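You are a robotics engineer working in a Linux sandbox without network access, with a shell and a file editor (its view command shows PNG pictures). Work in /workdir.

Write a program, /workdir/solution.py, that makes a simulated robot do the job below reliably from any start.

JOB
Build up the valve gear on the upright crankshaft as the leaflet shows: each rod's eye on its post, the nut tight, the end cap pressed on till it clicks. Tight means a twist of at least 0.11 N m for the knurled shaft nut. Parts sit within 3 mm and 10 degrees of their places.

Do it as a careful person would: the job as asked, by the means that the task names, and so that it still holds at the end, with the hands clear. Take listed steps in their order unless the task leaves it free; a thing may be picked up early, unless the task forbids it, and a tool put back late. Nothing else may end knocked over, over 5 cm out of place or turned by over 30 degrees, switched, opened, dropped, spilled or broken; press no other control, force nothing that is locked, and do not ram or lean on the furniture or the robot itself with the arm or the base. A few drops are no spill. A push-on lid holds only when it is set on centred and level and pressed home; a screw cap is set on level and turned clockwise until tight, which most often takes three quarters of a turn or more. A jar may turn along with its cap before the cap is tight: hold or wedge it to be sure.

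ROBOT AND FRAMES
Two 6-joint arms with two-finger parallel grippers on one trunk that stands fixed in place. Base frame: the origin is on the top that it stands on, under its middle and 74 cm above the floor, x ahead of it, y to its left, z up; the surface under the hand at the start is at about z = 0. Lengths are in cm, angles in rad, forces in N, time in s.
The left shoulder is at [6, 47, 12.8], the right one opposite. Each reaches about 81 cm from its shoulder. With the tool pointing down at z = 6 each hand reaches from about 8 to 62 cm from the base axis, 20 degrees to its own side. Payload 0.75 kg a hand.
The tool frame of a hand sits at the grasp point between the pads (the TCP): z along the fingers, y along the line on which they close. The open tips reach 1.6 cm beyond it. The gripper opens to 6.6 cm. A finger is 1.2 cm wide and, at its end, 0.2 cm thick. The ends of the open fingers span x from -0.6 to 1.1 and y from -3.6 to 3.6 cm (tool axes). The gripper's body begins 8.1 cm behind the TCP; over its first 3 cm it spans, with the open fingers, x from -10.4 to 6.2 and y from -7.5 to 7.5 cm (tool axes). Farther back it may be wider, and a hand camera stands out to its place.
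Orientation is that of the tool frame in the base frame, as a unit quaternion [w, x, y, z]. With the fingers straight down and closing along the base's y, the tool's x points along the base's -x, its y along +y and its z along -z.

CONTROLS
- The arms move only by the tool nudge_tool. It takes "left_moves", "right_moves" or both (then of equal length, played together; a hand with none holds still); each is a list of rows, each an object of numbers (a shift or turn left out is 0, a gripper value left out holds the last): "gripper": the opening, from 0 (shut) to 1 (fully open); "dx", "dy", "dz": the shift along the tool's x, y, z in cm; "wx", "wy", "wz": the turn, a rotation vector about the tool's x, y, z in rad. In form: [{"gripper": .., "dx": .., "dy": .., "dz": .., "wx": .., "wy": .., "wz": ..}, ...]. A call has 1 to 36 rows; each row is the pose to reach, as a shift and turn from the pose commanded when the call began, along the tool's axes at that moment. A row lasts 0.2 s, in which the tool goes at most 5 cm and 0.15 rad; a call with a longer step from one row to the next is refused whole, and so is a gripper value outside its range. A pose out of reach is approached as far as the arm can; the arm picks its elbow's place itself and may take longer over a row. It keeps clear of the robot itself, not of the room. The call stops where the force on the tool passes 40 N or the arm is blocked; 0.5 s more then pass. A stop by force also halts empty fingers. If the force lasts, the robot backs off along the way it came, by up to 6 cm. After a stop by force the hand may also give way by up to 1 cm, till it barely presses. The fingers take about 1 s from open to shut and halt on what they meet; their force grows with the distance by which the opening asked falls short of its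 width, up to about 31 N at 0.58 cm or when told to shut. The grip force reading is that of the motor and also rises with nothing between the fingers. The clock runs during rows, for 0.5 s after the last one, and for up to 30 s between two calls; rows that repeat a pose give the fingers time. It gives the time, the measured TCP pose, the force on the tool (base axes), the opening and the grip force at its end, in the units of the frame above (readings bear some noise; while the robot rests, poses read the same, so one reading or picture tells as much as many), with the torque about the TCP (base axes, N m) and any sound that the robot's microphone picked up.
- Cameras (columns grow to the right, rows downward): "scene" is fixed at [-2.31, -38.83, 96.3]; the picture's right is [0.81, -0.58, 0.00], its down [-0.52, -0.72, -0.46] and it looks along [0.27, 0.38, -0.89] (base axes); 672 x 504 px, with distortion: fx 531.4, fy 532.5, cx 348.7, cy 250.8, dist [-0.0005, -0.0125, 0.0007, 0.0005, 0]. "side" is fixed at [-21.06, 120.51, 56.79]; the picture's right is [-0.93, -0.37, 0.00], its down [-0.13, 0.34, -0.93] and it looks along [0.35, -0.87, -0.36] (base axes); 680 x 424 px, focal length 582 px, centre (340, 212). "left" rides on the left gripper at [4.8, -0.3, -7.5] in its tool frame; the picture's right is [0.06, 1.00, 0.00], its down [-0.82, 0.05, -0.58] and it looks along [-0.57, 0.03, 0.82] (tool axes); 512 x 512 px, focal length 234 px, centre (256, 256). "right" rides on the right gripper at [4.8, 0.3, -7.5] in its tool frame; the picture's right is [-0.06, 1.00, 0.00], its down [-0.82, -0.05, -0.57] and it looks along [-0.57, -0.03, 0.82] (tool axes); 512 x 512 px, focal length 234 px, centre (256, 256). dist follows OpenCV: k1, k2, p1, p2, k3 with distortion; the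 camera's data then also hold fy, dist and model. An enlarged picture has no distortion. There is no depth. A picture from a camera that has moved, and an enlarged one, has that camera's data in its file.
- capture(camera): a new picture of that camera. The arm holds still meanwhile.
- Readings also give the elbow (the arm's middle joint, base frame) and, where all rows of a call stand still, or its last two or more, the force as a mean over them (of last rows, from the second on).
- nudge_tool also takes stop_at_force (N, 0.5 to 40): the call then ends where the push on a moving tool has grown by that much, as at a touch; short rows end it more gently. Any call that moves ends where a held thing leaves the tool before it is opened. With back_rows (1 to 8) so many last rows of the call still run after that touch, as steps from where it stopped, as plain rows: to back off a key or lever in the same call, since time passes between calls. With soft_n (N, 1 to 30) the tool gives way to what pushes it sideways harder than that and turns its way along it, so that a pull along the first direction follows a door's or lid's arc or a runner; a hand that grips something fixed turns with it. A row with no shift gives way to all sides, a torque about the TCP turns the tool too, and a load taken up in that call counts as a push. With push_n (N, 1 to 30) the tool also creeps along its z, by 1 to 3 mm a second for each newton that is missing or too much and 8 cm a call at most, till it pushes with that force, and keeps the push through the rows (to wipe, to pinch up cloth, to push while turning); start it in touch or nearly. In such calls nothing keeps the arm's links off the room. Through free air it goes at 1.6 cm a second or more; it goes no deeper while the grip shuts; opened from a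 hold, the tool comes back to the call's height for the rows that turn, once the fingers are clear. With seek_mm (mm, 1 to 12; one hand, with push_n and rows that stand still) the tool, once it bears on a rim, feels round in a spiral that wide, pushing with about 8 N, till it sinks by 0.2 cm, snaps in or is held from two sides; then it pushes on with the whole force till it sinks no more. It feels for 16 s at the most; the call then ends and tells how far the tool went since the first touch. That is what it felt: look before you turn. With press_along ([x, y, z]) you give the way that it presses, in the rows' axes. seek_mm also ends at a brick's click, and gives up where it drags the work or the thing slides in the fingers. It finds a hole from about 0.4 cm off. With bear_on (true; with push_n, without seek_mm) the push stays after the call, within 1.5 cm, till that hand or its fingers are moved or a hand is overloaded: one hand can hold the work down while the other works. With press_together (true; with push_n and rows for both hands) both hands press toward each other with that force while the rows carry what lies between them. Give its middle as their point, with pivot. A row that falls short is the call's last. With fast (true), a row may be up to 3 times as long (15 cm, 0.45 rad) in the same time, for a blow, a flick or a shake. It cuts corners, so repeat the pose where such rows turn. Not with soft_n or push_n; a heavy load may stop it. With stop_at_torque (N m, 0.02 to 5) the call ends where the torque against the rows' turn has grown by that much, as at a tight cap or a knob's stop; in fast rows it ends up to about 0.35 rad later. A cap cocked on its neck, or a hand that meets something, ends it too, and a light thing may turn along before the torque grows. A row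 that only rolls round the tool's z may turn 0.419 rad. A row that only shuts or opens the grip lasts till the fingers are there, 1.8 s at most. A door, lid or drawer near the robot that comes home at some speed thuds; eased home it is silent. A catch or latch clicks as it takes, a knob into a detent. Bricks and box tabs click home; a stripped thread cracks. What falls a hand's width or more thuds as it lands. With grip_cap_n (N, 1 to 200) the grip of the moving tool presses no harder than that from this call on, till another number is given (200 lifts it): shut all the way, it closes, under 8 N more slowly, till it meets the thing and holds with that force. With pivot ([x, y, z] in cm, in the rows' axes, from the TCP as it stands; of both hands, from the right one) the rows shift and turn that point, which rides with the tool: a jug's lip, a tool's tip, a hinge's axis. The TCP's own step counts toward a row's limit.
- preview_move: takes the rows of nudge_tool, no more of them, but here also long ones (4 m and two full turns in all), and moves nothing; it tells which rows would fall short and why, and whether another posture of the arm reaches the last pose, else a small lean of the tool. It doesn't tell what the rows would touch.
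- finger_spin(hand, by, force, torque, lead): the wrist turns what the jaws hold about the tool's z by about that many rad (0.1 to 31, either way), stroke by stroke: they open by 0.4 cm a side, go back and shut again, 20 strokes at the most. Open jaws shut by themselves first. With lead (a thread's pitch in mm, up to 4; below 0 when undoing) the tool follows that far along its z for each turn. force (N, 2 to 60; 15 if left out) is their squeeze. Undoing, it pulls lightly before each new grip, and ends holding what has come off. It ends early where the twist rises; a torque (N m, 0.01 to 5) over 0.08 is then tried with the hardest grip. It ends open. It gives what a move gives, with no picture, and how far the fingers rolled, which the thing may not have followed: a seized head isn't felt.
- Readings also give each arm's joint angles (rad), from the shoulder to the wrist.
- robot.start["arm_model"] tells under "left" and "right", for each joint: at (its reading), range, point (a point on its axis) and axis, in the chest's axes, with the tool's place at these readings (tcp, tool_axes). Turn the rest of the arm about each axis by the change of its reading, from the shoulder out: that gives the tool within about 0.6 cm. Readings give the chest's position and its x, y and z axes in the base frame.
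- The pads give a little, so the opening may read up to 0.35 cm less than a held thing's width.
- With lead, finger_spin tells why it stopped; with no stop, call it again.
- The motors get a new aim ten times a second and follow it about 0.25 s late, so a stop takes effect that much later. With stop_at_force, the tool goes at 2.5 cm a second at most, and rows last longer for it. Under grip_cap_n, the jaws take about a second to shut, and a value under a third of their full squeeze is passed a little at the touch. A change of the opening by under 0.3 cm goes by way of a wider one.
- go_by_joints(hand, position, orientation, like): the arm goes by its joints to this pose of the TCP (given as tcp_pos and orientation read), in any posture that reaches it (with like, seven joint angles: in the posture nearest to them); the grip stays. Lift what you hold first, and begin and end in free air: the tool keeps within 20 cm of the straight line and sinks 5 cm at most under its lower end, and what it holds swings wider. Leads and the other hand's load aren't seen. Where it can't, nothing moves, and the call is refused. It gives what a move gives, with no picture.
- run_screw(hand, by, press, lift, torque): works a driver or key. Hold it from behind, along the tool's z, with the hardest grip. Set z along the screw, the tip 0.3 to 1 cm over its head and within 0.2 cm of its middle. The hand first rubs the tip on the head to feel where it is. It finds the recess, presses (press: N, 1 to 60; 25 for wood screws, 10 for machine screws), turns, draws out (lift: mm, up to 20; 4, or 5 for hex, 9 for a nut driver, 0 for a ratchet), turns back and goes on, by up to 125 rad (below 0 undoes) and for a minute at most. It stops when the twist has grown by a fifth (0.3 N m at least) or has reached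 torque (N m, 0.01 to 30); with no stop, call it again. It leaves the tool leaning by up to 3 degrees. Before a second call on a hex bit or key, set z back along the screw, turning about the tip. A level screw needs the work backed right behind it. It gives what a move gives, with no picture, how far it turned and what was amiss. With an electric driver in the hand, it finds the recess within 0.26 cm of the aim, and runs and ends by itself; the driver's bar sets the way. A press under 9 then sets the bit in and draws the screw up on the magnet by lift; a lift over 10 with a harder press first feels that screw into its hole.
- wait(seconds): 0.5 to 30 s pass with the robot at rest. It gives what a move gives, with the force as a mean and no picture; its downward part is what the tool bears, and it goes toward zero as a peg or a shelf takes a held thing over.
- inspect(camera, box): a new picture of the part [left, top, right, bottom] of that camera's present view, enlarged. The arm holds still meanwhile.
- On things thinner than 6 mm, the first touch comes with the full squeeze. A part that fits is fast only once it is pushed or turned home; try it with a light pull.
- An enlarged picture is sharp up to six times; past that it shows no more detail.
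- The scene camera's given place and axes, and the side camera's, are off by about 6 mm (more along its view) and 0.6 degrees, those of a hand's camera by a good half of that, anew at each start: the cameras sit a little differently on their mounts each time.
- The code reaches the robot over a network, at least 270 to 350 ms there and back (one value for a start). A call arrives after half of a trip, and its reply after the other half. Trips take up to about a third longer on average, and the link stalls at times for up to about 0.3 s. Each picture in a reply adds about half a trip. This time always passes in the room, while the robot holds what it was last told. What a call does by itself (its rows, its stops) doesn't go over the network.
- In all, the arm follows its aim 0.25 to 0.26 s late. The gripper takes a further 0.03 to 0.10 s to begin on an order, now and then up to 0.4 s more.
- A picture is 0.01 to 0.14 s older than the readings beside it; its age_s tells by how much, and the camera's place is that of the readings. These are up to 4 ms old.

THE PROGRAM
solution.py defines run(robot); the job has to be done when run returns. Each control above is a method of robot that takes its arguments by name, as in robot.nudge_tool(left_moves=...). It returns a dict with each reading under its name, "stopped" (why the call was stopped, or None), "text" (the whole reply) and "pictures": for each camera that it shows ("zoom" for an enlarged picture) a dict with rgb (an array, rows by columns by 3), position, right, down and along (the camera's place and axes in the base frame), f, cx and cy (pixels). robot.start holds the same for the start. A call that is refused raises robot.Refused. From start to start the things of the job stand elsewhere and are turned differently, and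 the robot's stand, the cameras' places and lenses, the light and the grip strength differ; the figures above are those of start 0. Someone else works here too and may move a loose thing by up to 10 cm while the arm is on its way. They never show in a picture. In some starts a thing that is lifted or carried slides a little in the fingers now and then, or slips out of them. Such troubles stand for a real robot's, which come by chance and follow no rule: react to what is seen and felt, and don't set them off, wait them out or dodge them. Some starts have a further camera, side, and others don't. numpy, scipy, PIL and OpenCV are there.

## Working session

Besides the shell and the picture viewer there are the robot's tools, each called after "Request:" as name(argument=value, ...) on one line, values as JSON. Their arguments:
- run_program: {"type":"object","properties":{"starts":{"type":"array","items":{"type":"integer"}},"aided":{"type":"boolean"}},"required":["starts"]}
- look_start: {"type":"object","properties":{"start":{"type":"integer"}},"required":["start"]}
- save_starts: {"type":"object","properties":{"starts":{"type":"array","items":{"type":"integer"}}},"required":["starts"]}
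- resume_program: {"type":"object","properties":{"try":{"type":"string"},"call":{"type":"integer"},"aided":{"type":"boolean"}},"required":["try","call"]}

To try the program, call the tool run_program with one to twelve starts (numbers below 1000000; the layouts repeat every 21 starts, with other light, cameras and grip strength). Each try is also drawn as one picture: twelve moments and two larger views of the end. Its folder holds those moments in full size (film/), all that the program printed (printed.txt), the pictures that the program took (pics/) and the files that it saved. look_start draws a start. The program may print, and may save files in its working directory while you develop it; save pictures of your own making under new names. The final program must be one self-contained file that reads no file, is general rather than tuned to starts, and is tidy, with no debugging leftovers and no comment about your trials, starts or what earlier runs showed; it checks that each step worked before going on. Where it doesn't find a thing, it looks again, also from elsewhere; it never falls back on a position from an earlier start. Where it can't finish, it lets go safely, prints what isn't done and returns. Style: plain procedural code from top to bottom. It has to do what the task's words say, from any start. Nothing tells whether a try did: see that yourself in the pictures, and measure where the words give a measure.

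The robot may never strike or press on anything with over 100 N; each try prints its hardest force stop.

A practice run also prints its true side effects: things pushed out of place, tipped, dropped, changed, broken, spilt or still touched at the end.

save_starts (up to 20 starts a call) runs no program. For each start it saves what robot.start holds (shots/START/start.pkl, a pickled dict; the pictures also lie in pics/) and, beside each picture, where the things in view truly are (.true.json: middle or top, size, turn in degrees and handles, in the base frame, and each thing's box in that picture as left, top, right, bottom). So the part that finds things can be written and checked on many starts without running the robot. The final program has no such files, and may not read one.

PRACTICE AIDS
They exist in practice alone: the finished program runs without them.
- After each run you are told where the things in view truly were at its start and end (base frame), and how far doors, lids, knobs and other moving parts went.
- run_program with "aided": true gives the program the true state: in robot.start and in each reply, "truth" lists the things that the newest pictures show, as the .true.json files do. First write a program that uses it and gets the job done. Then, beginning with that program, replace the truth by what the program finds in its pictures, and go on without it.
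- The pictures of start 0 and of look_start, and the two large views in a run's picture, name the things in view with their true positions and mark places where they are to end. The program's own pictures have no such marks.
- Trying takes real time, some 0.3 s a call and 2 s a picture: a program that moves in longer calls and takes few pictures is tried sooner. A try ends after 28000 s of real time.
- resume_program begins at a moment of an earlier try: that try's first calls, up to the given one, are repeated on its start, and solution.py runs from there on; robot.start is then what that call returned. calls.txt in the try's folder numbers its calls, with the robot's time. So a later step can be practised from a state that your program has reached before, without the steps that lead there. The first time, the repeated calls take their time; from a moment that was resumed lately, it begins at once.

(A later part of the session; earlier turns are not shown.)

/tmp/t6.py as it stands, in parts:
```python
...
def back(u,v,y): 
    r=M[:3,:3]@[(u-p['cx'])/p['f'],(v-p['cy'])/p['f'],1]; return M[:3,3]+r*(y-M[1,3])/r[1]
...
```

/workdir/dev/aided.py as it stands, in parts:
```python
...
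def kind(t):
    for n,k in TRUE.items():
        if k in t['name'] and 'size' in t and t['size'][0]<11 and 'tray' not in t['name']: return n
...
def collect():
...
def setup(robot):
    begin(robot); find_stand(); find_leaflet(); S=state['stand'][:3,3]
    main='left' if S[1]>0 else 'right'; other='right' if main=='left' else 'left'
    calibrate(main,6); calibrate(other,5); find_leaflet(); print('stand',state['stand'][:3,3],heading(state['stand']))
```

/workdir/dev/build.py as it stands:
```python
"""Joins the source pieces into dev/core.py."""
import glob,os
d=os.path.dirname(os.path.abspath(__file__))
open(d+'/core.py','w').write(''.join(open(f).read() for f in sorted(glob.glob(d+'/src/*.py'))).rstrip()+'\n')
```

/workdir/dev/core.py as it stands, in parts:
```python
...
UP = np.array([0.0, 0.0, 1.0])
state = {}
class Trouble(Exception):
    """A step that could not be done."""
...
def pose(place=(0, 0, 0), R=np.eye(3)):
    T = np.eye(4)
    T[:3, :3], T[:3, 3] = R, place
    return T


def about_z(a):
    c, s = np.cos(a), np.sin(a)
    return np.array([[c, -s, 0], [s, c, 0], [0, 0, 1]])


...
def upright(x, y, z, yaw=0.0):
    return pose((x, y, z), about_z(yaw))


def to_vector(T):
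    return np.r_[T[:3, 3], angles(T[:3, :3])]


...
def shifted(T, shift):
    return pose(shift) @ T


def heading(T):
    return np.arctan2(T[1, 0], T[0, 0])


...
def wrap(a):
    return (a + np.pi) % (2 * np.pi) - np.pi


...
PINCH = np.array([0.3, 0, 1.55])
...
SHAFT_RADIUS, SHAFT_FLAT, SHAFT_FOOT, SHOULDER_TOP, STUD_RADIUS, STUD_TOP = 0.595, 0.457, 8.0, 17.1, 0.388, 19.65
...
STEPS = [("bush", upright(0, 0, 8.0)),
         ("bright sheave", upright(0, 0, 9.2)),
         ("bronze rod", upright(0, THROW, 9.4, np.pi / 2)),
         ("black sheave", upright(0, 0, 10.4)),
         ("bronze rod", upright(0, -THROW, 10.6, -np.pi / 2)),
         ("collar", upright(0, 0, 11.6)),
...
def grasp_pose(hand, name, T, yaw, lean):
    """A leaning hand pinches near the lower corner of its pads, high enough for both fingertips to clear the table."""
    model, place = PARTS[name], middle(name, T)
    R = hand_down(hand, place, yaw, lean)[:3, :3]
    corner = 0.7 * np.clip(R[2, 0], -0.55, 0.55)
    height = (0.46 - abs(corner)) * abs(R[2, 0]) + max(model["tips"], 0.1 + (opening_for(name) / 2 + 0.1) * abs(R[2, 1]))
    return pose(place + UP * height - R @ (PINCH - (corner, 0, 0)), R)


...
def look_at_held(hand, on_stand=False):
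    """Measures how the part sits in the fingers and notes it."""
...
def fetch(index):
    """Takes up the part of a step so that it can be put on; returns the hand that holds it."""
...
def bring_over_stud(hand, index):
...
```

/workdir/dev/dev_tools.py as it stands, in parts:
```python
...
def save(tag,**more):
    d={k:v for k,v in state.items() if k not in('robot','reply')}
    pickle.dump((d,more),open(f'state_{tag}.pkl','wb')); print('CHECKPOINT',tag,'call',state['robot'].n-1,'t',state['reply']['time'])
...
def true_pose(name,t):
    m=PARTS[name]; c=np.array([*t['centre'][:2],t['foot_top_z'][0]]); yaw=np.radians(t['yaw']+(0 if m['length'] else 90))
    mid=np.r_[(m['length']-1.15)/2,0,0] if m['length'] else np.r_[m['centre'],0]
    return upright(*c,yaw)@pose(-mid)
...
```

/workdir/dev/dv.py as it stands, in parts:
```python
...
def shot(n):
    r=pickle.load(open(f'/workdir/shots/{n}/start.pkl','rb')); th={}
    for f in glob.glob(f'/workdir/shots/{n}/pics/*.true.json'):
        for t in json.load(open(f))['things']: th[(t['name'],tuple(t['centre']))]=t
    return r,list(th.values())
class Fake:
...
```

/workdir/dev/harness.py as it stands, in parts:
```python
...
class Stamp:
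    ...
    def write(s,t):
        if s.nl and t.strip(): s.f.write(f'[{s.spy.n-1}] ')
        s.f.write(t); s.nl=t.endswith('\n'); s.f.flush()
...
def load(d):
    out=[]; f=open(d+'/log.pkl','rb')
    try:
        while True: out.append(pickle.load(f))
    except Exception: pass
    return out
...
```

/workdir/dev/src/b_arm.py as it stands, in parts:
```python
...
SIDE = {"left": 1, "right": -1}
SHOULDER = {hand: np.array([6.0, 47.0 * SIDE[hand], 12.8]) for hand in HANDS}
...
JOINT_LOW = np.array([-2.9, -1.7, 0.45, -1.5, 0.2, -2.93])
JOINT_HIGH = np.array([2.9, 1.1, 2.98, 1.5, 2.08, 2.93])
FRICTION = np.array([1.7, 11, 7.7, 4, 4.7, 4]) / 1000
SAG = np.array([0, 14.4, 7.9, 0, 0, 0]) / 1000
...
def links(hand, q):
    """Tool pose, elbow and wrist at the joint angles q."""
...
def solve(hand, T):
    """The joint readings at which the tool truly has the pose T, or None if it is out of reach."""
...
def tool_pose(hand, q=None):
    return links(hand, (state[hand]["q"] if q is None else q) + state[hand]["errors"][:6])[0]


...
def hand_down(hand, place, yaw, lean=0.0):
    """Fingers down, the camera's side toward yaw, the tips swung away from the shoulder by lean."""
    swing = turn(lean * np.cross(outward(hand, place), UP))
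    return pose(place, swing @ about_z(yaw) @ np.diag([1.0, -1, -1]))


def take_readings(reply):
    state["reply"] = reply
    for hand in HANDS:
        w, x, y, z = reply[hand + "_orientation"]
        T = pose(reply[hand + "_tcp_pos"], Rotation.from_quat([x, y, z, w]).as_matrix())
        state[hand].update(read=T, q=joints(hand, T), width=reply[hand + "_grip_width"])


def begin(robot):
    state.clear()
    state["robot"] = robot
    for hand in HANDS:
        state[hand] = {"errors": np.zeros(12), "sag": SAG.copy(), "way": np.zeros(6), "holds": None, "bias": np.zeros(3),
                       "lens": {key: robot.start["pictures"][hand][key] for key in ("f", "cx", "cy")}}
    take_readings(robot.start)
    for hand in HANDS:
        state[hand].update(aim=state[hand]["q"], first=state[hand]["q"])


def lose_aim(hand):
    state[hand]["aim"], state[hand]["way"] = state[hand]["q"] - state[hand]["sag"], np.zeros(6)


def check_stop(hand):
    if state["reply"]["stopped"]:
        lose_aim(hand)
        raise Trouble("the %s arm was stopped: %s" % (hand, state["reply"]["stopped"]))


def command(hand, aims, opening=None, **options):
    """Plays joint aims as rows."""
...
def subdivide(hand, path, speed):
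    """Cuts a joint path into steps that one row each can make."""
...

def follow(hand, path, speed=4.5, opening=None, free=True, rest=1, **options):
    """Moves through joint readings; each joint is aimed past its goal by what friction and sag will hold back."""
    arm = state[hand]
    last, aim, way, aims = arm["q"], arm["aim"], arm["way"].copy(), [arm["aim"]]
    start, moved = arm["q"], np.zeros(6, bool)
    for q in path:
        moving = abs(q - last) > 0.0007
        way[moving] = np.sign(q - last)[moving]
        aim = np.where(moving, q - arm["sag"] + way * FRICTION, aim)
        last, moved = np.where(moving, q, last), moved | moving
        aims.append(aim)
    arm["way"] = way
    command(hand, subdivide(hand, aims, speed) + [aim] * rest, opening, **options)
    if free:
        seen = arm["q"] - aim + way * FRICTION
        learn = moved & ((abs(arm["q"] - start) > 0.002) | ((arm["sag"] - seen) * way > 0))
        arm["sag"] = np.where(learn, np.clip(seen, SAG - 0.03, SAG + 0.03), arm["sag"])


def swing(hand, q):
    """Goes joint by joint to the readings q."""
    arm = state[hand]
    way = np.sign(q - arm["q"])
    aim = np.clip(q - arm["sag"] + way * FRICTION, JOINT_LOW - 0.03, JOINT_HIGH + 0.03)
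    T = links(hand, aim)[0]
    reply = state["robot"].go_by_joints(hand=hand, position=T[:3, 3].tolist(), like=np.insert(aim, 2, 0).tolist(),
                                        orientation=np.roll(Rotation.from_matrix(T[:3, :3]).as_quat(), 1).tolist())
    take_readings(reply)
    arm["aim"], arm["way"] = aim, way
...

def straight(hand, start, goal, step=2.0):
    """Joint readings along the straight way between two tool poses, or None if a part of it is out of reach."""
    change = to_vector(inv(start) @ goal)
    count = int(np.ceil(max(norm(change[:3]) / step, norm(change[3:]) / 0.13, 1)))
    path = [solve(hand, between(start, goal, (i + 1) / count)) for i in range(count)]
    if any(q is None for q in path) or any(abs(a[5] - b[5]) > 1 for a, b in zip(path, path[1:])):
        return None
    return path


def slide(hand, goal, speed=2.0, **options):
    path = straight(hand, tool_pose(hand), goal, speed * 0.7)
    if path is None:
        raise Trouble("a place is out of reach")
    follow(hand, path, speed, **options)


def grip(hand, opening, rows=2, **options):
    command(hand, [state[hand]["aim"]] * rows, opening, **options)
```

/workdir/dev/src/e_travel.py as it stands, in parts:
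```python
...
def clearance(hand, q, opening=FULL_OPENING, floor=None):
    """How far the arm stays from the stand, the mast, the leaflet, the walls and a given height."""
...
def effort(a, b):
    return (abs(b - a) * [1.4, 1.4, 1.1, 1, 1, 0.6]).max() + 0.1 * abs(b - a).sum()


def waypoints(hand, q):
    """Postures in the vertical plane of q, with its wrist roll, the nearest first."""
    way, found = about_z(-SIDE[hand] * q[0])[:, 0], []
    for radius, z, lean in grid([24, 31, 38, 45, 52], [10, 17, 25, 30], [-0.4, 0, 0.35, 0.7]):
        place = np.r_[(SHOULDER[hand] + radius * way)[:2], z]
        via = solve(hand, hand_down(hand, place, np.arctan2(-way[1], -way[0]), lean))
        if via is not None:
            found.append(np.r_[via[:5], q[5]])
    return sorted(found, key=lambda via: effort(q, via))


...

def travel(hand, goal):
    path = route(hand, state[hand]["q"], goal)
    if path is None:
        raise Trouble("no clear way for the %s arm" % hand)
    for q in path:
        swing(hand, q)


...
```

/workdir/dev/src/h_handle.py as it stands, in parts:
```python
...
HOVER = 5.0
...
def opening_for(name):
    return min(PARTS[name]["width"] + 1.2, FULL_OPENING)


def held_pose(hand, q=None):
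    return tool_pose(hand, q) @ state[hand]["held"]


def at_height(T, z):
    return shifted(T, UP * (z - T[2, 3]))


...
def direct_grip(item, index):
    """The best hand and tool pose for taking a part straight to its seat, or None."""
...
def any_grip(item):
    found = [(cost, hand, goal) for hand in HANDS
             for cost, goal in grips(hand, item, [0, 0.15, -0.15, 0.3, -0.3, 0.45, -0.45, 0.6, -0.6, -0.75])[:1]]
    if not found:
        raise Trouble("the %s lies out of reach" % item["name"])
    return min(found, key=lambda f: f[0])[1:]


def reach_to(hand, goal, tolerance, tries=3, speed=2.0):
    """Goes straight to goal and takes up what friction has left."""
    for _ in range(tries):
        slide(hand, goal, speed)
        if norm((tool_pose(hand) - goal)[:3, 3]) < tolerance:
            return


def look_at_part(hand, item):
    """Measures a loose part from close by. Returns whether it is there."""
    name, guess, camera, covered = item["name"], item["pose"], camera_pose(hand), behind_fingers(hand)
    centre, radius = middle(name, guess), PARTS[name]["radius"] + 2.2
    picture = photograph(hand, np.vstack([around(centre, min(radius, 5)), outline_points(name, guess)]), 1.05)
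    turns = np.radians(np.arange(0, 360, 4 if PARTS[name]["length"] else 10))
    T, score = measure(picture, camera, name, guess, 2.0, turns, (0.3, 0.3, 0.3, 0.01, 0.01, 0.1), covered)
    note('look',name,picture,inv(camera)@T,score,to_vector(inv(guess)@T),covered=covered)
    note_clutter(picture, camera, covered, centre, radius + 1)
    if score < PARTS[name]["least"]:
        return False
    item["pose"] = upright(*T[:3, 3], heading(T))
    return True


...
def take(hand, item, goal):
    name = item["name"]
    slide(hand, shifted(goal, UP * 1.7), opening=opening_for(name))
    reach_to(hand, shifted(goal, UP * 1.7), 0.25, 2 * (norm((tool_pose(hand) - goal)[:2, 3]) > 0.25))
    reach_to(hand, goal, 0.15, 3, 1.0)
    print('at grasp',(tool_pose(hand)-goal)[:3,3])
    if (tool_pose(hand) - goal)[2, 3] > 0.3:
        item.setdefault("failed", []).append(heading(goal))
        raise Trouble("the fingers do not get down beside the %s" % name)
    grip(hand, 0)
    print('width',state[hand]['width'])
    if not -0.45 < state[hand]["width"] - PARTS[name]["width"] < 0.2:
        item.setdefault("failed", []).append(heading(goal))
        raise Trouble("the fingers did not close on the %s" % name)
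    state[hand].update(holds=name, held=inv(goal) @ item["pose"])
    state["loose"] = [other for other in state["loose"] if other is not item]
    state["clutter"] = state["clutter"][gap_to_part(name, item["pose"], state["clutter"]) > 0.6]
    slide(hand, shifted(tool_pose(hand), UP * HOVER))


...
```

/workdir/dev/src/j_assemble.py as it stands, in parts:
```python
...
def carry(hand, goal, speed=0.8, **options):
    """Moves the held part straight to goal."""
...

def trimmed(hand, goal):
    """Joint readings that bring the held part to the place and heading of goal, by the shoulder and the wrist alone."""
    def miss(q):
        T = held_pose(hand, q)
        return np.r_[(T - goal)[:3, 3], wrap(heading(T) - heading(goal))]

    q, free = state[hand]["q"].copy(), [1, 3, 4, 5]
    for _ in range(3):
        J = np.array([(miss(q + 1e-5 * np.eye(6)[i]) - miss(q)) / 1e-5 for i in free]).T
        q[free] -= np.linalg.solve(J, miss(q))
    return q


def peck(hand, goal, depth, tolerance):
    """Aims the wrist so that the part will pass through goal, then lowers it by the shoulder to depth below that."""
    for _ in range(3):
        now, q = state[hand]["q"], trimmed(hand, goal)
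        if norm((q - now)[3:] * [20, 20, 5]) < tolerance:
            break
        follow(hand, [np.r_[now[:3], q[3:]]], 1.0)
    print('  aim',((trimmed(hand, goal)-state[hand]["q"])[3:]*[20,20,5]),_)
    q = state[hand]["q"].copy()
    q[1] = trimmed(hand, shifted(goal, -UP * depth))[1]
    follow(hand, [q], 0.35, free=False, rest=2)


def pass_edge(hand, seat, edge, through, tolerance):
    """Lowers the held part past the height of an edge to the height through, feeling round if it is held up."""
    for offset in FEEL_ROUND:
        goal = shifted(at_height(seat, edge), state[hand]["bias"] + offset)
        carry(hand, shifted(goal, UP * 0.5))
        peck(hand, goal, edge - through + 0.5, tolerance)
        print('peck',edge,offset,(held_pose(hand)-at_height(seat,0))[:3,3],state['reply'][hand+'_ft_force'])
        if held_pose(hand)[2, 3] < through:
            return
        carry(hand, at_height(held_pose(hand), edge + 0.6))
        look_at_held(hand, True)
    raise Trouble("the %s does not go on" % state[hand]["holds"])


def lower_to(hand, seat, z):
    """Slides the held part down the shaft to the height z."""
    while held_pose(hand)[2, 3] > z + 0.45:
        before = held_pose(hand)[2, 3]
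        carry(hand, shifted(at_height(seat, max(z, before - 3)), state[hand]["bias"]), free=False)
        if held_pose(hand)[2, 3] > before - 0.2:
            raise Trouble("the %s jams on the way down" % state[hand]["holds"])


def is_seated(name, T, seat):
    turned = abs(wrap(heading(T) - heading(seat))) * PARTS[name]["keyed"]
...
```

Request:
run_program(starts=[18])

```text
start 18: the program ran to its end; ended at 129 s after 79 calls; force stops 0; side effects: none; picture: runs/013_start18/film.png
truly, at the start (base frame, cm): bronze bearing bush middle [43.0, 18.5, 0.6], turned -178.0 degrees; bright eccentric sheave middle [43.5, 3.5, 0.6], turned -157.0 degrees; bronze strap rod middle [57.8, 21.7, 0.5], turned 10.0 degrees; black eccentric sheave middle [46.4, 10.3, 0.6], turned -54.0 degrees; bronze strap rod middle [26.7, 38.9, 0.9], turned -58.0 degrees; flanged steel collar middle [42.7, -24.7, 1.0], turned 26.0 degrees; brass pump sheave middle [19.4, 2.8, 0.6], turned 78.0 degrees; green pump rod middle [39.5, 38.2, 0.9], turned -94.0 degrees; flanged steel collar middle [33.1, -16.9, 1.0], turned -118.0 degrees; solid flywheel middle [36.7, -36.5, 0.7], turned -105.0 degrees; black drive coupling middle [32.4, -26.4, 0.9], turned 16.0 degrees; knurled shaft nut middle [18.1, -25.9, 0.6], turned -76.0 degrees; domed end cap middle [47.0, -1.4, 0.8], turned -42.0 degrees; crankshaft stand middle [30.5, 9.5, 9.8], turned -90.0 degrees; shallow grey tray middle [35.0, -16.5, 0.7], turned -90.0 degrees; shallow red tray middle [32.3, 34.8, 0.7], turned -94.0 degrees
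truly, at the end (base frame, cm): bronze bearing bush middle [43.0, 18.5, 0.6], turned -178.0 degrees; bright eccentric sheave middle [43.5, 3.5, 0.6], turned -157.0 degrees; bronze strap rod middle [57.8, 21.7, 0.5], turned 10.0 degrees; black eccentric sheave middle [46.4, 10.3, 0.6], turned -54.0 degrees; bronze strap rod middle [26.7, 38.9, 0.9], turned -58.0 degrees; flanged steel collar middle [42.7, -24.7, 1.0], turned 26.0 degrees; brass pump sheave middle [19.4, 2.8, 0.6], turned 78.0 degrees; green pump rod middle [39.5, 38.2, 0.9], turned -94.0 degrees; flanged steel collar middle [33.1, -16.9, 1.0], turned -118.0 degrees; solid flywheel middle [36.7, -36.5, 0.7], turned -105.0 degrees; black drive coupling middle [32.4, -26.4, 0.9], turned 16.0 degrees; knurled shaft nut middle [18.1, -25.9, 0.6], turned -76.0 degrees; domed end cap middle [47.0, -1.4, 0.8], turned -42.0 degrees; crankshaft stand middle [30.5, 9.5, 9.8], turned -90.0 degrees; shallow red tray middle [32.3, 34.8, 0.7], turned -94.0 degrees; shallow grey tray middle [35.0, -16.5, 0.7], turned -90.0 degrees
wall 184 cpu 0
```

```bash
cd /workdir; cut -c1-130 runs/013_start18/out.txt
```

```text
[2] move     dq   -2.3   -4.6    5.2    0.7   10.7   -4.4 | lag    1.8   19.7    3.1   -2.2   -5.5    1.9 t 2.5
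[3] still    dq    0.0   -0.5    0.3    0.0    0.2    0.0 | lag    1.8   19.2    3.3   -2.2   -5.3    1.9 t 3.5
[4] still    dq   -0.2   -0.7    0.9   -0.0   -0.1   -0.2 | lag    1.6   18.5    4.2   -2.2   -5.4    1.8 t 4.9
[5] wait     dq    0.0   -0.9    1.1    0.0   -0.2    0.0
[6] move     dq   -0.2   22.8    1.8    1.5    0.8    1.6 | lag    1.5    0.4    7.1   -0.7   -4.8    3.4 t 7.9
[7] still    dq    0.5    0.8   -0.3   -1.3    1.0    0.7 | lag    2.0    1.2    6.8   -2.0   -3.8    4.1 t 9.0
[8] still    dq    0.0   -0.4    1.1    0.0   -0.8    0.0 | lag    2.0    0.8    7.9   -2.0   -4.6    4.1 t 10.4
[9] wait     dq   -0.8    1.4   -0.7    1.5    0.6   -1.0
[10] move     dq    0.0    3.5   -0.5   -0.7  -14.3    0.1 | lag    1.2    5.7    6.8   -1.2    1.7    3.2 t 13.4
[11] still    dq    0.2    0.3   -0.0    0.0   -0.3    0.2 | lag    1.4    6.0    6.7   -1.2    1.4    3.4 t 14.4
[12] still    dq    0.0    0.0    0.3    0.0   -0.3   -0.0 | lag    1.4    6.1    7.0   -1.2    1.1    3.4 t 15.9
[13] wait     dq    0.0    0.0    0.3    0.0   -0.3   -0.0
[14] move     dq   -1.6  -17.8   -0.3    1.8    0.9   -1.7 | lag   -0.2   28.3    7.0    0.7    1.7    1.7 t 18.9
[15] still    dq   -0.7   -1.1    0.3    1.3   -0.7   -0.9 | lag   -0.9   27.3    7.3    2.0    1.0    0.8 t 19.9
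[16] still    dq    1.2   -1.5   -0.2   -1.5    0.4    1.4 | lag    0.3   25.8    7.1    0.5    1.4    2.2 t 21.3
[17] wait     dq   -0.8   -0.6   -0.6    1.3   -0.3   -0.9
[18] move     dq    1.2   -5.0   -1.0   -2.3   14.6    1.5 | lag    0.8   20.1    5.6   -0.5   -4.3    2.8 t 24.3
[19] wait     dq    0.0   -0.6   -0.3    0.0    0.9    0.0
[20] wait     dq    0.0   -0.5   -0.0    0.0    0.6    0.0
[21] still    dq    0.4    0.0   -0.0    0.0    0.0    0.4 | lag    1.2   19.1    5.2   -0.5   -2.8    3.2 t 29.4
[22] move     dq    0.6   25.6   -0.3   -1.3    0.2    0.7 | lag    1.9    4.7    4.9   -1.8   -2.6    3.9 t 30.6
[23] wait     dq   -0.8    0.9   -0.5    1.5    0.8   -1.0
[24] wait     dq    0.7    0.6   -0.3   -1.3    1.2    0.9
[25] still    dq    0.0    0.0    0.3    0.0   -0.3   -0.0 | lag    1.8    6.3    4.4   -1.7   -0.9    3.9 t 35.6
[26] move     dq   -0.8    0.5   -0.3    1.8  -17.3   -1.0 | lag    1.0    6.7    4.2    0.2    1.8    2.9 t 36.9
[27] wait     dq    0.0   -0.3    1.4    0.0   -1.1    0.0
[28] wait     dq   -0.5   -0.7    1.2   -0.0   -0.5   -0.5
[29] still    dq    0.9    0.8   -0.6   -1.3    1.3    1.1 | lag    1.4    6.5    6.2   -1.2    1.6    3.4 t 41.9
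[30] move     dq   -0.9  -20.5    0.1    1.7    0.5   -1.0 | lag    0.5   25.9    6.2    0.5    2.1    2.4 t 43.1
[31] wait     dq    0.1   -2.0    1.0   -0.2   -1.9    0.1
[32] wait     dq   -0.1   -1.2    0.8   -0.0    0.4   -0.1
[33] still    dq    0.0   -0.1   -0.9   -0.0    1.0    0.0 | lag    0.5   22.6    7.2    0.3    1.6    2.4 t 48.1
[34] move     dq    1.2   -1.1   -1.3   -0.7   15.2    1.3 | lag    1.7   21.5    5.9   -0.3   -3.2    3.7 t 49.4
[35] still    dq    0.0   -0.5    0.3    0.0    0.2    0.0 | lag    1.7   21.0    6.2   -0.3   -3.0    3.7 t 50.4
[36] still    dq   -0.7   -1.0    0.6    1.3   -1.0   -0.9 | lag    1.0   20.0    6.8    1.0   -4.0    2.9 t 51.8
[37] wait     dq    0.0   -0.5   -0.0    0.0    0.6    0.0
[38] move     dq   -0.6   27.0   -1.8    0.3    4.5   -0.7 | lag    0.4    6.5    4.9    1.3    1.1    2.2 t 54.8
[39] still    dq    0.0   -0.0   -0.3   -0.0    0.3    0.0 | lag    0.4    6.4    4.6    1.3    1.4    2.2 t 55.9
[40] still    dq   -0.2    0.3    0.0   -0.0   -0.3   -0.2 | lag    0.2    6.7    4.7    1.3    1.1    2.0 t 57.3
[41] wait     dq    0.2    0.2   -0.3    0.0    0.1    0.2
[42] move     dq    0.6    0.1    2.0   -3.5  -13.2    0.9 | lag    1.0    7.0    6.3   -2.2    8.0    3.1 t 60.3
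[43] still    dq    0.2    0.7   -0.9    0.0    0.2    0.2 | lag    1.2    7.7    5.5   -2.2    8.2    3.3 t 61.3
[44] still    dq   -0.0    0.5   -0.6   -0.0    0.1   -0.0 | lag    1.1    8.2    4.9   -2.2    8.3    3.2 t 62.7
[45] wait     dq   -0.0    0.5   -0.6   -0.0    0.1   -0.0
[46] move     dq    0.0  -23.0    1.0    1.2   -6.3   -0.1 | lag    1.1   25.6    5.3   -1.0    2.0    3.1 t 65.8
[47] still    dq    0.0   -0.1   -0.6   -0.0    0.7    0.0 | lag    1.1   25.6    4.7   -1.0    2.7    3.1 t 66.8
[48] still    dq    0.2   -0.3   -0.6    0.0    0.9    0.2 | lag    1.3   25.3    4.1   -1.0    3.6    3.3 t 68.2
[49] wait     dq   -0.9   -1.8    0.8    1.3   -0.5   -1.0
[50] move     dq    0.6   -0.7    0.3    0.7   11.8    0.6 | lag    1.1   22.7    5.2    1.0   -5.1    2.9 t 71.2
[51] wait     dq   -0.2   -0.8    0.3   -0.0    0.5   -0.2
[52] wait     dq    0.0   -0.5   -0.0    0.0    0.6    0.0
[53] still    dq   -0.2   -0.7    0.6   -0.0    0.2   -0.2 | lag    0.8   20.7    5.9    1.0   -3.9    2.6 t 76.3
[54] move     dq    0.9   24.2   -1.3   -1.3    2.6    1.0 | lag    1.7    4.9    4.7   -0.3   -1.3    3.6 t 77.5
[55] wait     dq   -1.0    0.7   -0.2    1.5    0.8   -1.1
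[56] wait     dq    0.0   -0.4    1.1    0.0   -0.8    0.0
[57] still    dq    0.7    1.0   -0.9   -1.3    1.4    0.9 | lag    1.4    6.3    4.8   -0.2    0.1    3.3 t 82.5
[58] move     dq   -3.1    0.4    0.2    1.8  -17.6   -3.3 | lag   -1.7    6.6    5.0    1.6    2.4    0.0 t 83.8
[59] wait     dq    0.0    0.1    0.9    0.0   -1.0   -0.0
[60] wait     dq    0.0   -0.4    1.1    0.0   -0.8    0.0
[61] still    dq   -0.6   -0.1    1.5   -0.0   -1.4   -0.6 | lag   -2.2    6.2    8.5    1.6   -0.7   -0.5 t 88.8
[62] move     dq    0.2  -20.1   -1.4    0.3    0.3    0.3 | lag   -2.0   26.1    7.1    1.8   -0.4   -0.3 t 90.0
[63] wait     dq    0.0   -0.2   -1.5   -0.0    1.6    0.0
[64] wait     dq   -0.9   -1.7    1.7    1.3   -1.5   -1.0
[65] still    dq    0.0   -0.1   -0.6   -0.0    0.7    0.0 | lag   -2.9   24.2    6.7    3.2    0.4   -1.3 t 95.1
[66] rest6    dq    1.7   -3.0    0.4   -3.4   18.4    4.1 | lag   -1.2   21.2    7.1   -0.2   -1.2    2.7 t 97.3
[67] rest6    dq    0.4   -0.1   -1.6   -0.6   -9.6    0.4 | lag   -0.8   21.0    5.5   -0.8    9.3    3.2 t 99.5
[68] rest6    dq    0.4   -1.0    0.5   -1.3    2.0    0.6 | lag   -0.4   20.1    6.0   -2.2   -8.8    3.7 t 101.7
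[69] rest6    dq   -1.5   -1.1    0.6    3.7   -9.7   -1.9 | lag   -1.9   19.0    6.6    1.5    1.6    1.9 t 103.9
[70] rest6    dq    1.6   -0.8    1.0   -1.0    7.0    1.7 | lag   -0.3   18.2    7.6    0.5  -11.5    3.6 t 106.2
[71] rest6    dq   -0.6   -0.3   -0.3    1.3   -0.9   -0.7 | lag   -0.9   17.8    7.3    1.8    7.6    2.9 t 108.4
[72] dither   dq    1.8   -5.9    1.4   -0.3   -1.1   -0.1 | lag    1.0   11.9    8.7    1.5    1.5    2.8 t 111.0
[73] dither   dq    1.4    0.0    2.0   -3.2   -7.5   -0.3 | lag    2.3   12.0   10.7   -1.7   -1.0    2.4 t 113.6
[74] dither   dq   -7.4    1.3    0.1    4.5    2.6   -7.8 | lag   -5.0   13.2   10.8    2.9   -3.4   -5.4 t 116.2
[75] dither   dq    7.7   -0.2    0.2   -4.4   -1.3   12.1 | lag    2.7   13.1   11.1   -1.5    0.4    6.8 t 118.9
[76] dither   dq   -2.0    0.2   -1.6    3.2    6.9   -4.3 | lag    0.7   13.3    9.5    1.7    2.3    2.5 t 121.5
[77] dither   dq    2.1   -6.2   11.1   -1.8  -11.9    2.3 | lag    2.8    7.0   20.6   -0.2   -4.6    4.7 t 124.1
[78] dither   dq   -3.4    5.4   -5.2   -1.0    6.9   -7.3 | lag   -0.6   12.5   15.4   -1.2   -2.7   -2.6 t 126.7
[79] dither   dq   -0.6   -0.8    0.6    1.2   -4.1    5.3 | lag   -1.2   11.7   16.0    0.0   -1.9    2.7 t 129.3
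```

```bash
cd /workdir; python3 - <<'E'
import re
def sub(f,a,b):
    s=open(f).read(); assert s.count(a)==1,(f,a,s.count(a)); open(f,'w').write(s.replace(a,b))
def between(f,a,b,new):
    s=open(f).read(); i=s.index(a); j=s.index(b,i) if b else len(s); open(f,'w').write(s[:i]+new+s[j:])
B='dev/src/b_arm.py'
sub(B,'"sag": SAG.copy(), "way": np.zeros(6), "holds"','"sag": SAG.copy(), "holds"')
between(B,'def lose_aim','def check_stop','''def relaxed(hand):
    """The aim at which no joint leans against its friction."""
    return state[hand]["q"] - state[hand]["sag"]


''')
sub(B,'        lose_aim(hand)\n','        state[hand]["aim"] = relaxed(hand)\n')
between(B,'def follow','def straight','''def follow(hand, path, speed=4.5, opening=None, free=True, rest=1, **options):
    """Moves through joint readings; each joint is aimed past its goal by what friction and sag will hold back."""
    arm = state[hand]
    start, last, way, aims = arm["q"], arm["q"], np.zeros(6), [arm["aim"]]
    for q in path:
        moving = abs(q - last) > 0.001
        way, last = np.where(moving, np.sign(q - last), way), np.where(moving, q, last)
        if len(aims) == 1:
            aims.append(relaxed(hand) + way * FRICTION)
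        aims.append(last - arm["sag"] + way * FRICTION)
    command(hand, subdivide(hand, aims, speed) + aims[-1:] * rest, opening, **options)
    if free:
        arm["sag"] = np.clip(arm["sag"] + 0.3 * (abs(last - start) > 0.012) * (arm["q"] - last), SAG - 0.02, SAG + 0.02)


def swing(hand, q):
    """Goes joint by joint to the readings q."""
    arm = state[hand]
    aim = np.clip(q - arm["sag"] + np.sign(q - arm["q"]) * FRICTION, JOINT_LOW - 0.03, JOINT_HIGH + 0.03)
    T = links(hand, aim)[0]
    reply = state["robot"].go_by_joints(hand=hand, position=T[:3, 3].tolist(), like=np.insert(aim, 2, 0).tolist(),
                                        orientation=np.roll(Rotation.from_matrix(T[:3, :3]).as_quat(), 1).tolist())
    take_readings(reply)
    arm["aim"] = aim
    check_stop(hand)


''')
between(B,'def grip(','','''def trimmed(hand, goal, held):
    """Joint readings that bring what rides on the tool to the place and heading of goal, by shoulder and wrist alone."""
    def miss(q):
        T = tool_pose(hand, q) @ held
        return np.r_[(T - goal)[:3, 3], wrap(heading(T) - heading(goal))]

    q, free = state[hand]["q"].copy(), [1, 3, 4, 5]
    for _ in range(3):
        J = np.array([(miss(q + 1e-5 * np.eye(6)[i]) - miss(q)) / 1e-5 for i in free]).T
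        q[free] -= np.linalg.solve(J, miss(q))
    return q


def home_in(hand, goal, held, across, height, yaw, tries=6):
    """Corrects, joint by joint, what is off by more than these tolerances; a joint that sticks is aimed farther."""
    more, tolerance = np.zeros(6), np.array([1, height / 42, 1, across / 21, across / 21, yaw])
    for _ in range(tries):
        now = state[hand]["q"]
        miss = trimmed(hand, goal, held) - now
        miss[abs(miss) < tolerance] = 0
        if not miss.any():
            break
        more = np.where(more * miss > 0, more, 0)
        follow(hand, [now + miss + more], 1.0, free=False)
        more += 0.004 * np.sign(miss) * (abs(state[hand]["q"] - now) < 0.5 * abs(miss))
    print('  home',_,(trimmed(hand, goal, held)-state[hand]["q"])[[1,3,4,5]]*[42,21,21,1])


def grip(hand, opening, rows=2, **options):
    command(hand, [relaxed(hand)] * rows, opening, **options)
''')
T='dev/src/e_travel.py'
between(T,'def waypoints','def travel','''def some_posture(hand, start, goal, dice):
    """A random posture with the fingers more or less down, its waist and wrist roll between those of two others."""
    while True:
        waist, roll = (start + (goal - start) * np.clip(dice.uniform(-0.7, 1.7, 6), 0, 1))[[0, 5]]
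        way = about_z(-SIDE[hand] * (waist + dice.normal(0, 0.05)))[:, 0]
        place = np.r_[(SHOULDER[hand] + dice.uniform(22, 55) * way)[:2], dice.uniform(9, 32)]
        q = solve(hand, hand_down(hand, place, np.arctan2(-way[1], -way[0]), dice.uniform(-0.4, 0.7)))
        if q is not None:
            return np.r_[q[:5], roll]


def route(hand, start, goal):
    """Postures to go through, joint by joint, so that the arm keeps clear of things; None if there are none."""
    opening, dice = state[hand]["width"], np.random.default_rng(1)
    room = lambda q: clearance(hand, q, opening, floor=2.5)
    tight = [(q, room(q)) for q in (start, goal)]

    def clear(a, b):
        count = int(effort(a, b) / 0.06) + 2
        for i in sorted(range(1, count + 1), key=lambda i: i * 0.618 % 1):
            q = a + (b - a) * i / count
            if room(q) < min(2.5, *(gap - 0.2 + 4 * effort(end, q) for end, gap in tight)):
                return False
        return True

    def shortened(path):
        far = next(i for i in range(len(path) - 1, 0, -1) if i == 1 or clear(path[0], path[i]))
        return [path[far]] + (shortened(path[far:]) if far < len(path) - 1 else [])

    if clear(start, goal):
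        return [goal]
    vias = sorted((some_posture(hand, start, goal, dice) for _ in range(150)), key=lambda q: effort(start, q) + effort(q, goal))
    for via in vias[:60]:
        if clear(start, via) and clear(via, goal):
            return [via, goal]
    trees = [[start]], [[goal]]
    for attempt in range(1200):
        grown, other, wish = trees[attempt % 2], trees[1 - attempt % 2], some_posture(hand, start, goal, dice)
        branch = min(grown, key=lambda path: effort(path[-1], wish))
        q = branch[-1] + (wish - branch[-1]) * min(1, dice.uniform(0.1, 0.8) / effort(branch[-1], wish))
        if clear(branch[-1], q):
            grown.append(branch + [q])
            meeting = min(other, key=lambda path: effort(path[-1], q))
            if clear(q, meeting[-1]):
                return shortened((branch + [q] + meeting[::-1])[::1 - 2 * (attempt % 2)])
    return None


''')
H='dev/src/h_handle.py'
between(H,'def reach_to','def look_at_part','')
between(H,'    slide(hand, shifted(goal, UP * 1.7), opening','    print(\'at grasp\'','''    held = inv(goal) @ item["pose"]
    slide(hand, shifted(goal, UP * 1.7), opening=opening_for(name))
    home_in(hand, shifted(item["pose"], UP * 1.7), held, 0.2, 0.6, 0.06)
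    slide(hand, goal, 1.0)
    home_in(hand, item["pose"], held, 0.12, 0.12, 0.03, 4)
''')
sub(H,'held=inv(goal) @ item["pose"])','held=held)')
J='dev/src/j_assemble.py'
between(J,'def trimmed','def pass_edge','''def peck(hand, goal, depth, tolerance):
    """Aims the wrist so that the part will pass through goal, then lowers it by the shoulder to depth below that."""
    held = state[hand]["held"]
    home_in(hand, goal, held, tolerance, np.inf, 0.2 * tolerance, 8)
    q = state[hand]["q"].copy()
    q[1] = trimmed(hand, shifted(goal, -UP * depth), held)[1]
    follow(hand, [q], 0.35, free=False)


''')
sub(J,'''        before = held_pose(hand)[2, 3]
        carry(hand, shifted(at_height(seat, max(z, before - 3)), state[hand]["bias"]), free=False)
        if held_pose(hand)[2, 3] > before - 0.2:
            raise''','''        height = max(z, held_pose(hand)[2, 3] - 3)
        carry(hand, shifted(at_height(seat, height), state[hand]["bias"]), free=False)
        if held_pose(hand)[2, 3] > height + 1.0:
            raise''')
sub(J,'''            raise Trouble("the %s jams on the way down" % state[hand]["holds"])
''','''            raise Trouble("the %s jams on the way down" % state[hand]["holds"])
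        if height == z:
            break
''')
E
python3 dev/build.py; cat > /tmp/rt.py <<'E'
import sys; sys.path.insert(0,'/workdir/dev')
from dv import *
import aided,time,core
from dev_tools import *
LL=pickle.load(open('/workdir/dev/leaflets.pkl','rb'))
rng=np.random.default_rng(0); res=[]
for n in range(0,21,2):
    r,th=shot(n); begin(Fake(r)); st=[t for t in th if 'stand' in t['name']][0]
    state.update(stand=upright(st['centre'][0]-1.5,st['centre'][1],0),leaflet=LL[n],clutter=np.zeros((0,2)),loose=[])
    items=[dict(name=aided.kind(t),pose=true_pose(aided.kind(t),t)) for t in th if aided.kind(t)]
    items+=[dict(name='collar',pose=upright(x,y,0)) for x,y in ((12,-4),(11,-2),(17.6,8),(18,-8),(16,0))]
    out=[]
    for it in items:
        i=[k for k,s in enumerate(STEPS) if s[0]==it['name']][0]
        try: h,g=direct_grip(it,i) or any_grip(it)
        except Trouble: out.append('x'); continue
        a=solve(h,hand_down(h,(40,37*SIDE[h],25),np.pi)); b=solve(h,shifted(g,UP*HOVER)); t0=time.time(); p=route(h,a,b)
        out.append(('FAIL%s'%it['pose'][:2,3] if p is None else str(len(p)))+('(%.1f)'%(time.time()-t0) if time.time()-t0>1 else ''))
    print(n,' '.join(out))
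E
python3 /tmp/rt.py
```

```text
0 1 1 1 1 1 1 1 1 2 1 1 1 1 2 2 3 2 2
2 2 1 1 1 1 1 1 1 1 2 1 2 2 2 2 3 2 2
4 1 1 1 1 1 1 1 1 1 1 1 1 1 2 2 2 2 2
6 1 1 1 1 2 1 3 1 1 2 1 1 1 2 2 2 2 2
8 1 1 2 1 1 1 2 1 1 1 1 1 2 2 2 3 2 2
10 1 1 1 1 2 1 2 1 1 2 1 1 2 2 2 2 3 2
12 1 1 1 1 1 1 1 1 2 1 1 1 1 2 2 3 2 2
14 1 1 1 1 1 2 1 1 1 2 1 1 1 2 2 2 2 2
16 1 1 1 1 1 1 1 1 1 1 1 2 1 2 2 3 2 2
18 1 1 1 1 1 1 2 1 1 1 1 1 1 2 2 3 2 2
20 1 1 1 2 1 1 1 1 1 1 1 1 2 2 2 3 2 2
```

```bash
cd /workdir; python3 - <<'E'
def sub(f,a,b):
    s=open(f).read(); assert s.count(a)==1,(f,a,s.count(a)); open(f,'w').write(s.replace(a,b))
H='dev/src/h_handle.py'
sub(H,'    return pose(place + UP * height - R @ (PINCH - (corner, 0, 0)), R)','''    on_axis = PINCH[0] * (name == "nut" and lean == 0)
    return pose(place + UP * height - R @ (PINCH - (corner + on_axis, 0, 0)), R)''')
E
python3 dev/build.py
cat > solution.py <<'E'
import sys; sys.path.insert(0,'/workdir/dev')
import core, harness
from core import *
from aided import *
def short():
    return ' | '.join(l for l in state['reply']['text'].split('\n') if not l.startswith(('left_','right_','chest','time')))
def tr(name):
    state['robot'].capture(camera=H[0]); return [(t['centre'],t['yaw'],t['tilt'],t['foot_top_z']) for t in state['robot'].latest['truth'] if kind(t)==name]
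H=[None]
def main(robot):
    setup(robot); collect(); save('survey')
    h=H[0]=fetch(11); save('held11',hand=h); seat=bring_over_stud(h,11); save('over11',hand=h); print('held',to_vector(state[h]['held']))
    goal=at_height(seat,STUD_TOP); carry(h,shifted(goal,UP*0.5)); peck(h,goal,0.5,0.06)
    for k in range(7):
        print('z',(held_pose(h)-at_height(seat,0))[:3,3],state['reply'][h+'_ft_force'],short(),tr('nut'))
        z=held_pose(h)[2,3]
        carry(h,at_height(seat,z-0.45),0.3,free=False)
        if held_pose(h)[2,3]>z-0.12: break
    print('z',(held_pose(h)-at_height(seat,0))[:3,3],state['reply'][h+'_ft_force'],short(),tr('nut'))
    look_at_held(h,True); save('on11',hand=h)
    for k in range(9):
        take_readings(robot.finger_spin(hand=h,by=6.28 if k<2 else 25,force=15,torque=0.2,lead=1.25))
        print('spin',state['reply']['time'],(held_pose(h)-at_height(seat,0))[:3,3],state[h]['q'],state[h]['width'],state['reply'][h+'_ft_force'],short(),tr('nut'))
        if 'twist' in short(): break
def run(robot): harness.wrap(main,robot)
E
```

```text
(no output)
```

Request:
run_program(starts=[0,10], aided=true)

```text
start 0: the program ran to its end; ended at 570 s after 121 calls; force stops 0; side effects: gear nut is still touched; picture: runs/014_start0/film.png
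truly, at the start (base frame, cm): bronze bearing bush middle [20.5, 36.0, 0.6], turned -38.0 degrees; bright eccentric sheave middle [44.0, 5.9, 0.6], turned 143.0 degrees; bronze strap rod middle [56.6, 24.0, 0.5], turned 31.0 degrees; black eccentric sheave middle [26.9, 26.6, 1.0], turned -104.0 degrees; bronze strap rod middle [34.8, 42.4, 0.9], turned -96.0 degrees; flanged steel collar middle [47.2, 15.3, 0.6], turned 73.0 degrees; brass pump sheave middle [47.4, -31.8, 0.6], turned 73.0 degrees; green pump rod middle [42.0, 39.4, 0.9], turned -90.0 degrees; flanged steel collar middle [13.4, -2.5, 0.6], turned 62.0 degrees; solid flywheel middle [17.7, -25.8, 0.7], turned -89.0 degrees; black drive coupling middle [49.0, -0.4, 0.5], turned 126.0 degrees; knurled shaft nut middle [25.4, -10.0, 1.0], turned -91.0 degrees; domed end cap middle [39.9, -17.4, 1.2], turned -143.0 degrees; crankshaft stand middle [30.5, 9.5, 9.8], turned -90.0 degrees; shallow grey tray middle [35.0, -16.5, 0.7], turned -90.0 degrees; shallow red tray middle [35.0, 35.5, 0.7], turned -90.0 degrees
truly, at the end (base frame, cm): bronze bearing bush middle [20.5, 36.0, 0.6], turned -38.0 degrees; bright eccentric sheave middle [44.0, 5.9, 0.6], turned 143.0 degrees; bronze strap rod middle [56.6, 24.0, 0.5], turned 31.0 degrees; black eccentric sheave middle [26.9, 26.6, 1.0], turned -104.0 degrees; bronze strap rod middle [34.8, 42.4, 0.9], turned -96.0 degrees; flanged steel collar middle [47.2, 15.3, 0.6], turned 73.0 degrees; brass pump sheave middle [47.4, -31.8, 0.6], turned 73.0 degrees; green pump rod middle [42.0, 39.4, 0.9], turned -90.0 degrees; flanged steel collar middle [13.4, -2.5, 0.6], turned 62.0 degrees; solid flywheel middle [17.7, -25.8, 0.7], turned -89.0 degrees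; black drive coupling middle [49.0, -0.4, 0.5], turned 126.0 degrees; knurled shaft nut middle [27.8, 9.5, 18.1], turned -111.0 degrees; domed end cap middle [39.9, -17.4, 1.2], turned -143.0 degrees; crankshaft stand middle [29.3, 9.3, 9.8], turned -96.0 degrees; shallow grey tray middle [35.0, -16.5, 0.7], turned -90.0 degrees; shallow red tray middle [35.0, 35.5, 0.7], turned -90.0 degrees
wall 683 cpu 18

start 10: the program ran to its end; ended at 605 s after 97 calls; force stops 0; side effects: none; picture: runs/014_start10/film.png
truly, at the start (base frame, cm): bronze bearing bush middle [39.7, 23.6, 1.0], turned -35.0 degrees; bright eccentric sheave middle [42.4, 13.6, 1.1], turned 6.0 degrees; bronze strap rod middle [34.3, 14.8, 0.9], turned 57.0 degrees; black eccentric sheave middle [37.3, 5.7, 1.0], turned -40.0 degrees; bronze strap rod middle [13.0, 5.8, 0.5], turned -68.0 degrees; flanged steel collar middle [39.6, -30.3, 1.0], turned -92.0 degrees; brass pump sheave middle [19.0, -5.6, 0.6], turned -66.0 degrees; green pump rod middle [14.4, 22.0, 0.5], turned 157.0 degrees; flanged steel collar middle [34.2, -30.7, 1.0], turned 91.0 degrees; solid flywheel middle [7.5, -23.6, 0.7], turned -36.0 degrees; black drive coupling middle [44.9, -12.3, 0.5], turned 96.0 degrees; knurled shaft nut middle [41.6, -36.2, 1.0], turned -153.0 degrees; domed end cap middle [20.5, -21.1, 0.8], turned 82.0 degrees; shallow red tray middle [35.0, 15.5, 0.7], turned -90.0 degrees; crankshaft stand middle [30.5, -10.5, 9.8], turned -90.0 degrees; yellow duster middle [56.2, 22.4, 1.9], its own corners [[65.4, 28.7, 1.5], [64.7, 18.0, 0.3], [45.4, 16.5, 0.5], [60.3, 32.4, 1.5]], 30% lying open
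truly, at the end (base frame, cm): bronze bearing bush middle [39.7, 23.6, 1.0], turned -35.0 degrees; bright eccentric sheave middle [42.4, 13.6, 1.1], turned 6.0 degrees; bronze strap rod middle [34.3, 14.8, 0.9], turned 57.0 degrees; black eccentric sheave middle [37.3, 5.7, 1.0], turned -40.0 degrees; bronze strap rod middle [13.0, 5.8, 0.5], turned -68.0 degrees; flanged steel collar middle [39.6, -30.3, 1.0], turned -92.0 degrees; brass pump sheave middle [19.0, -5.6, 0.6], turned -66.0 degrees; green pump rod middle [14.4, 22.0, 0.5], turned 157.0 degrees; flanged steel collar middle [34.2, -30.7, 1.0], turned 91.0 degrees; solid flywheel middle [7.5, -23.6, 0.7], turned -36.0 degrees; black drive coupling middle [44.9, -12.3, 0.5], turned 96.0 degrees; knurled shaft nut middle [29.0, -10.5, 18.1], turned -39.0 degrees; domed end cap middle [20.5, -21.1, 0.8], turned 82.0 degrees; crankshaft stand middle [30.5, -10.5, 9.8], turned -90.0 degrees; blue sock middle [40.0, 36.9, 0.3], its own corners (two of the hem, then the upper outer ends) [[21.9, 41.3, 0.6], [39.4, 28.5, 0.2], [59.4, 38.4, 0.3], [55.7, 45.0, 0.6]], the middle of its top edge [37.2, 38.1, 0.2], 100% lying open; blue sock middle [40.0, 48.6, 0.3], its own corners (two of the hem, then the upper outer ends) [[21.9, 53.0, 0.6], [39.4, 40.2, 0.2], [59.4, 50.1, 0.3], [55.7, 56.7, 0.6]], the middle of its top edge [37.2, 49.8, 0.2], 100% lying open
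wall 746 cpu 16
```

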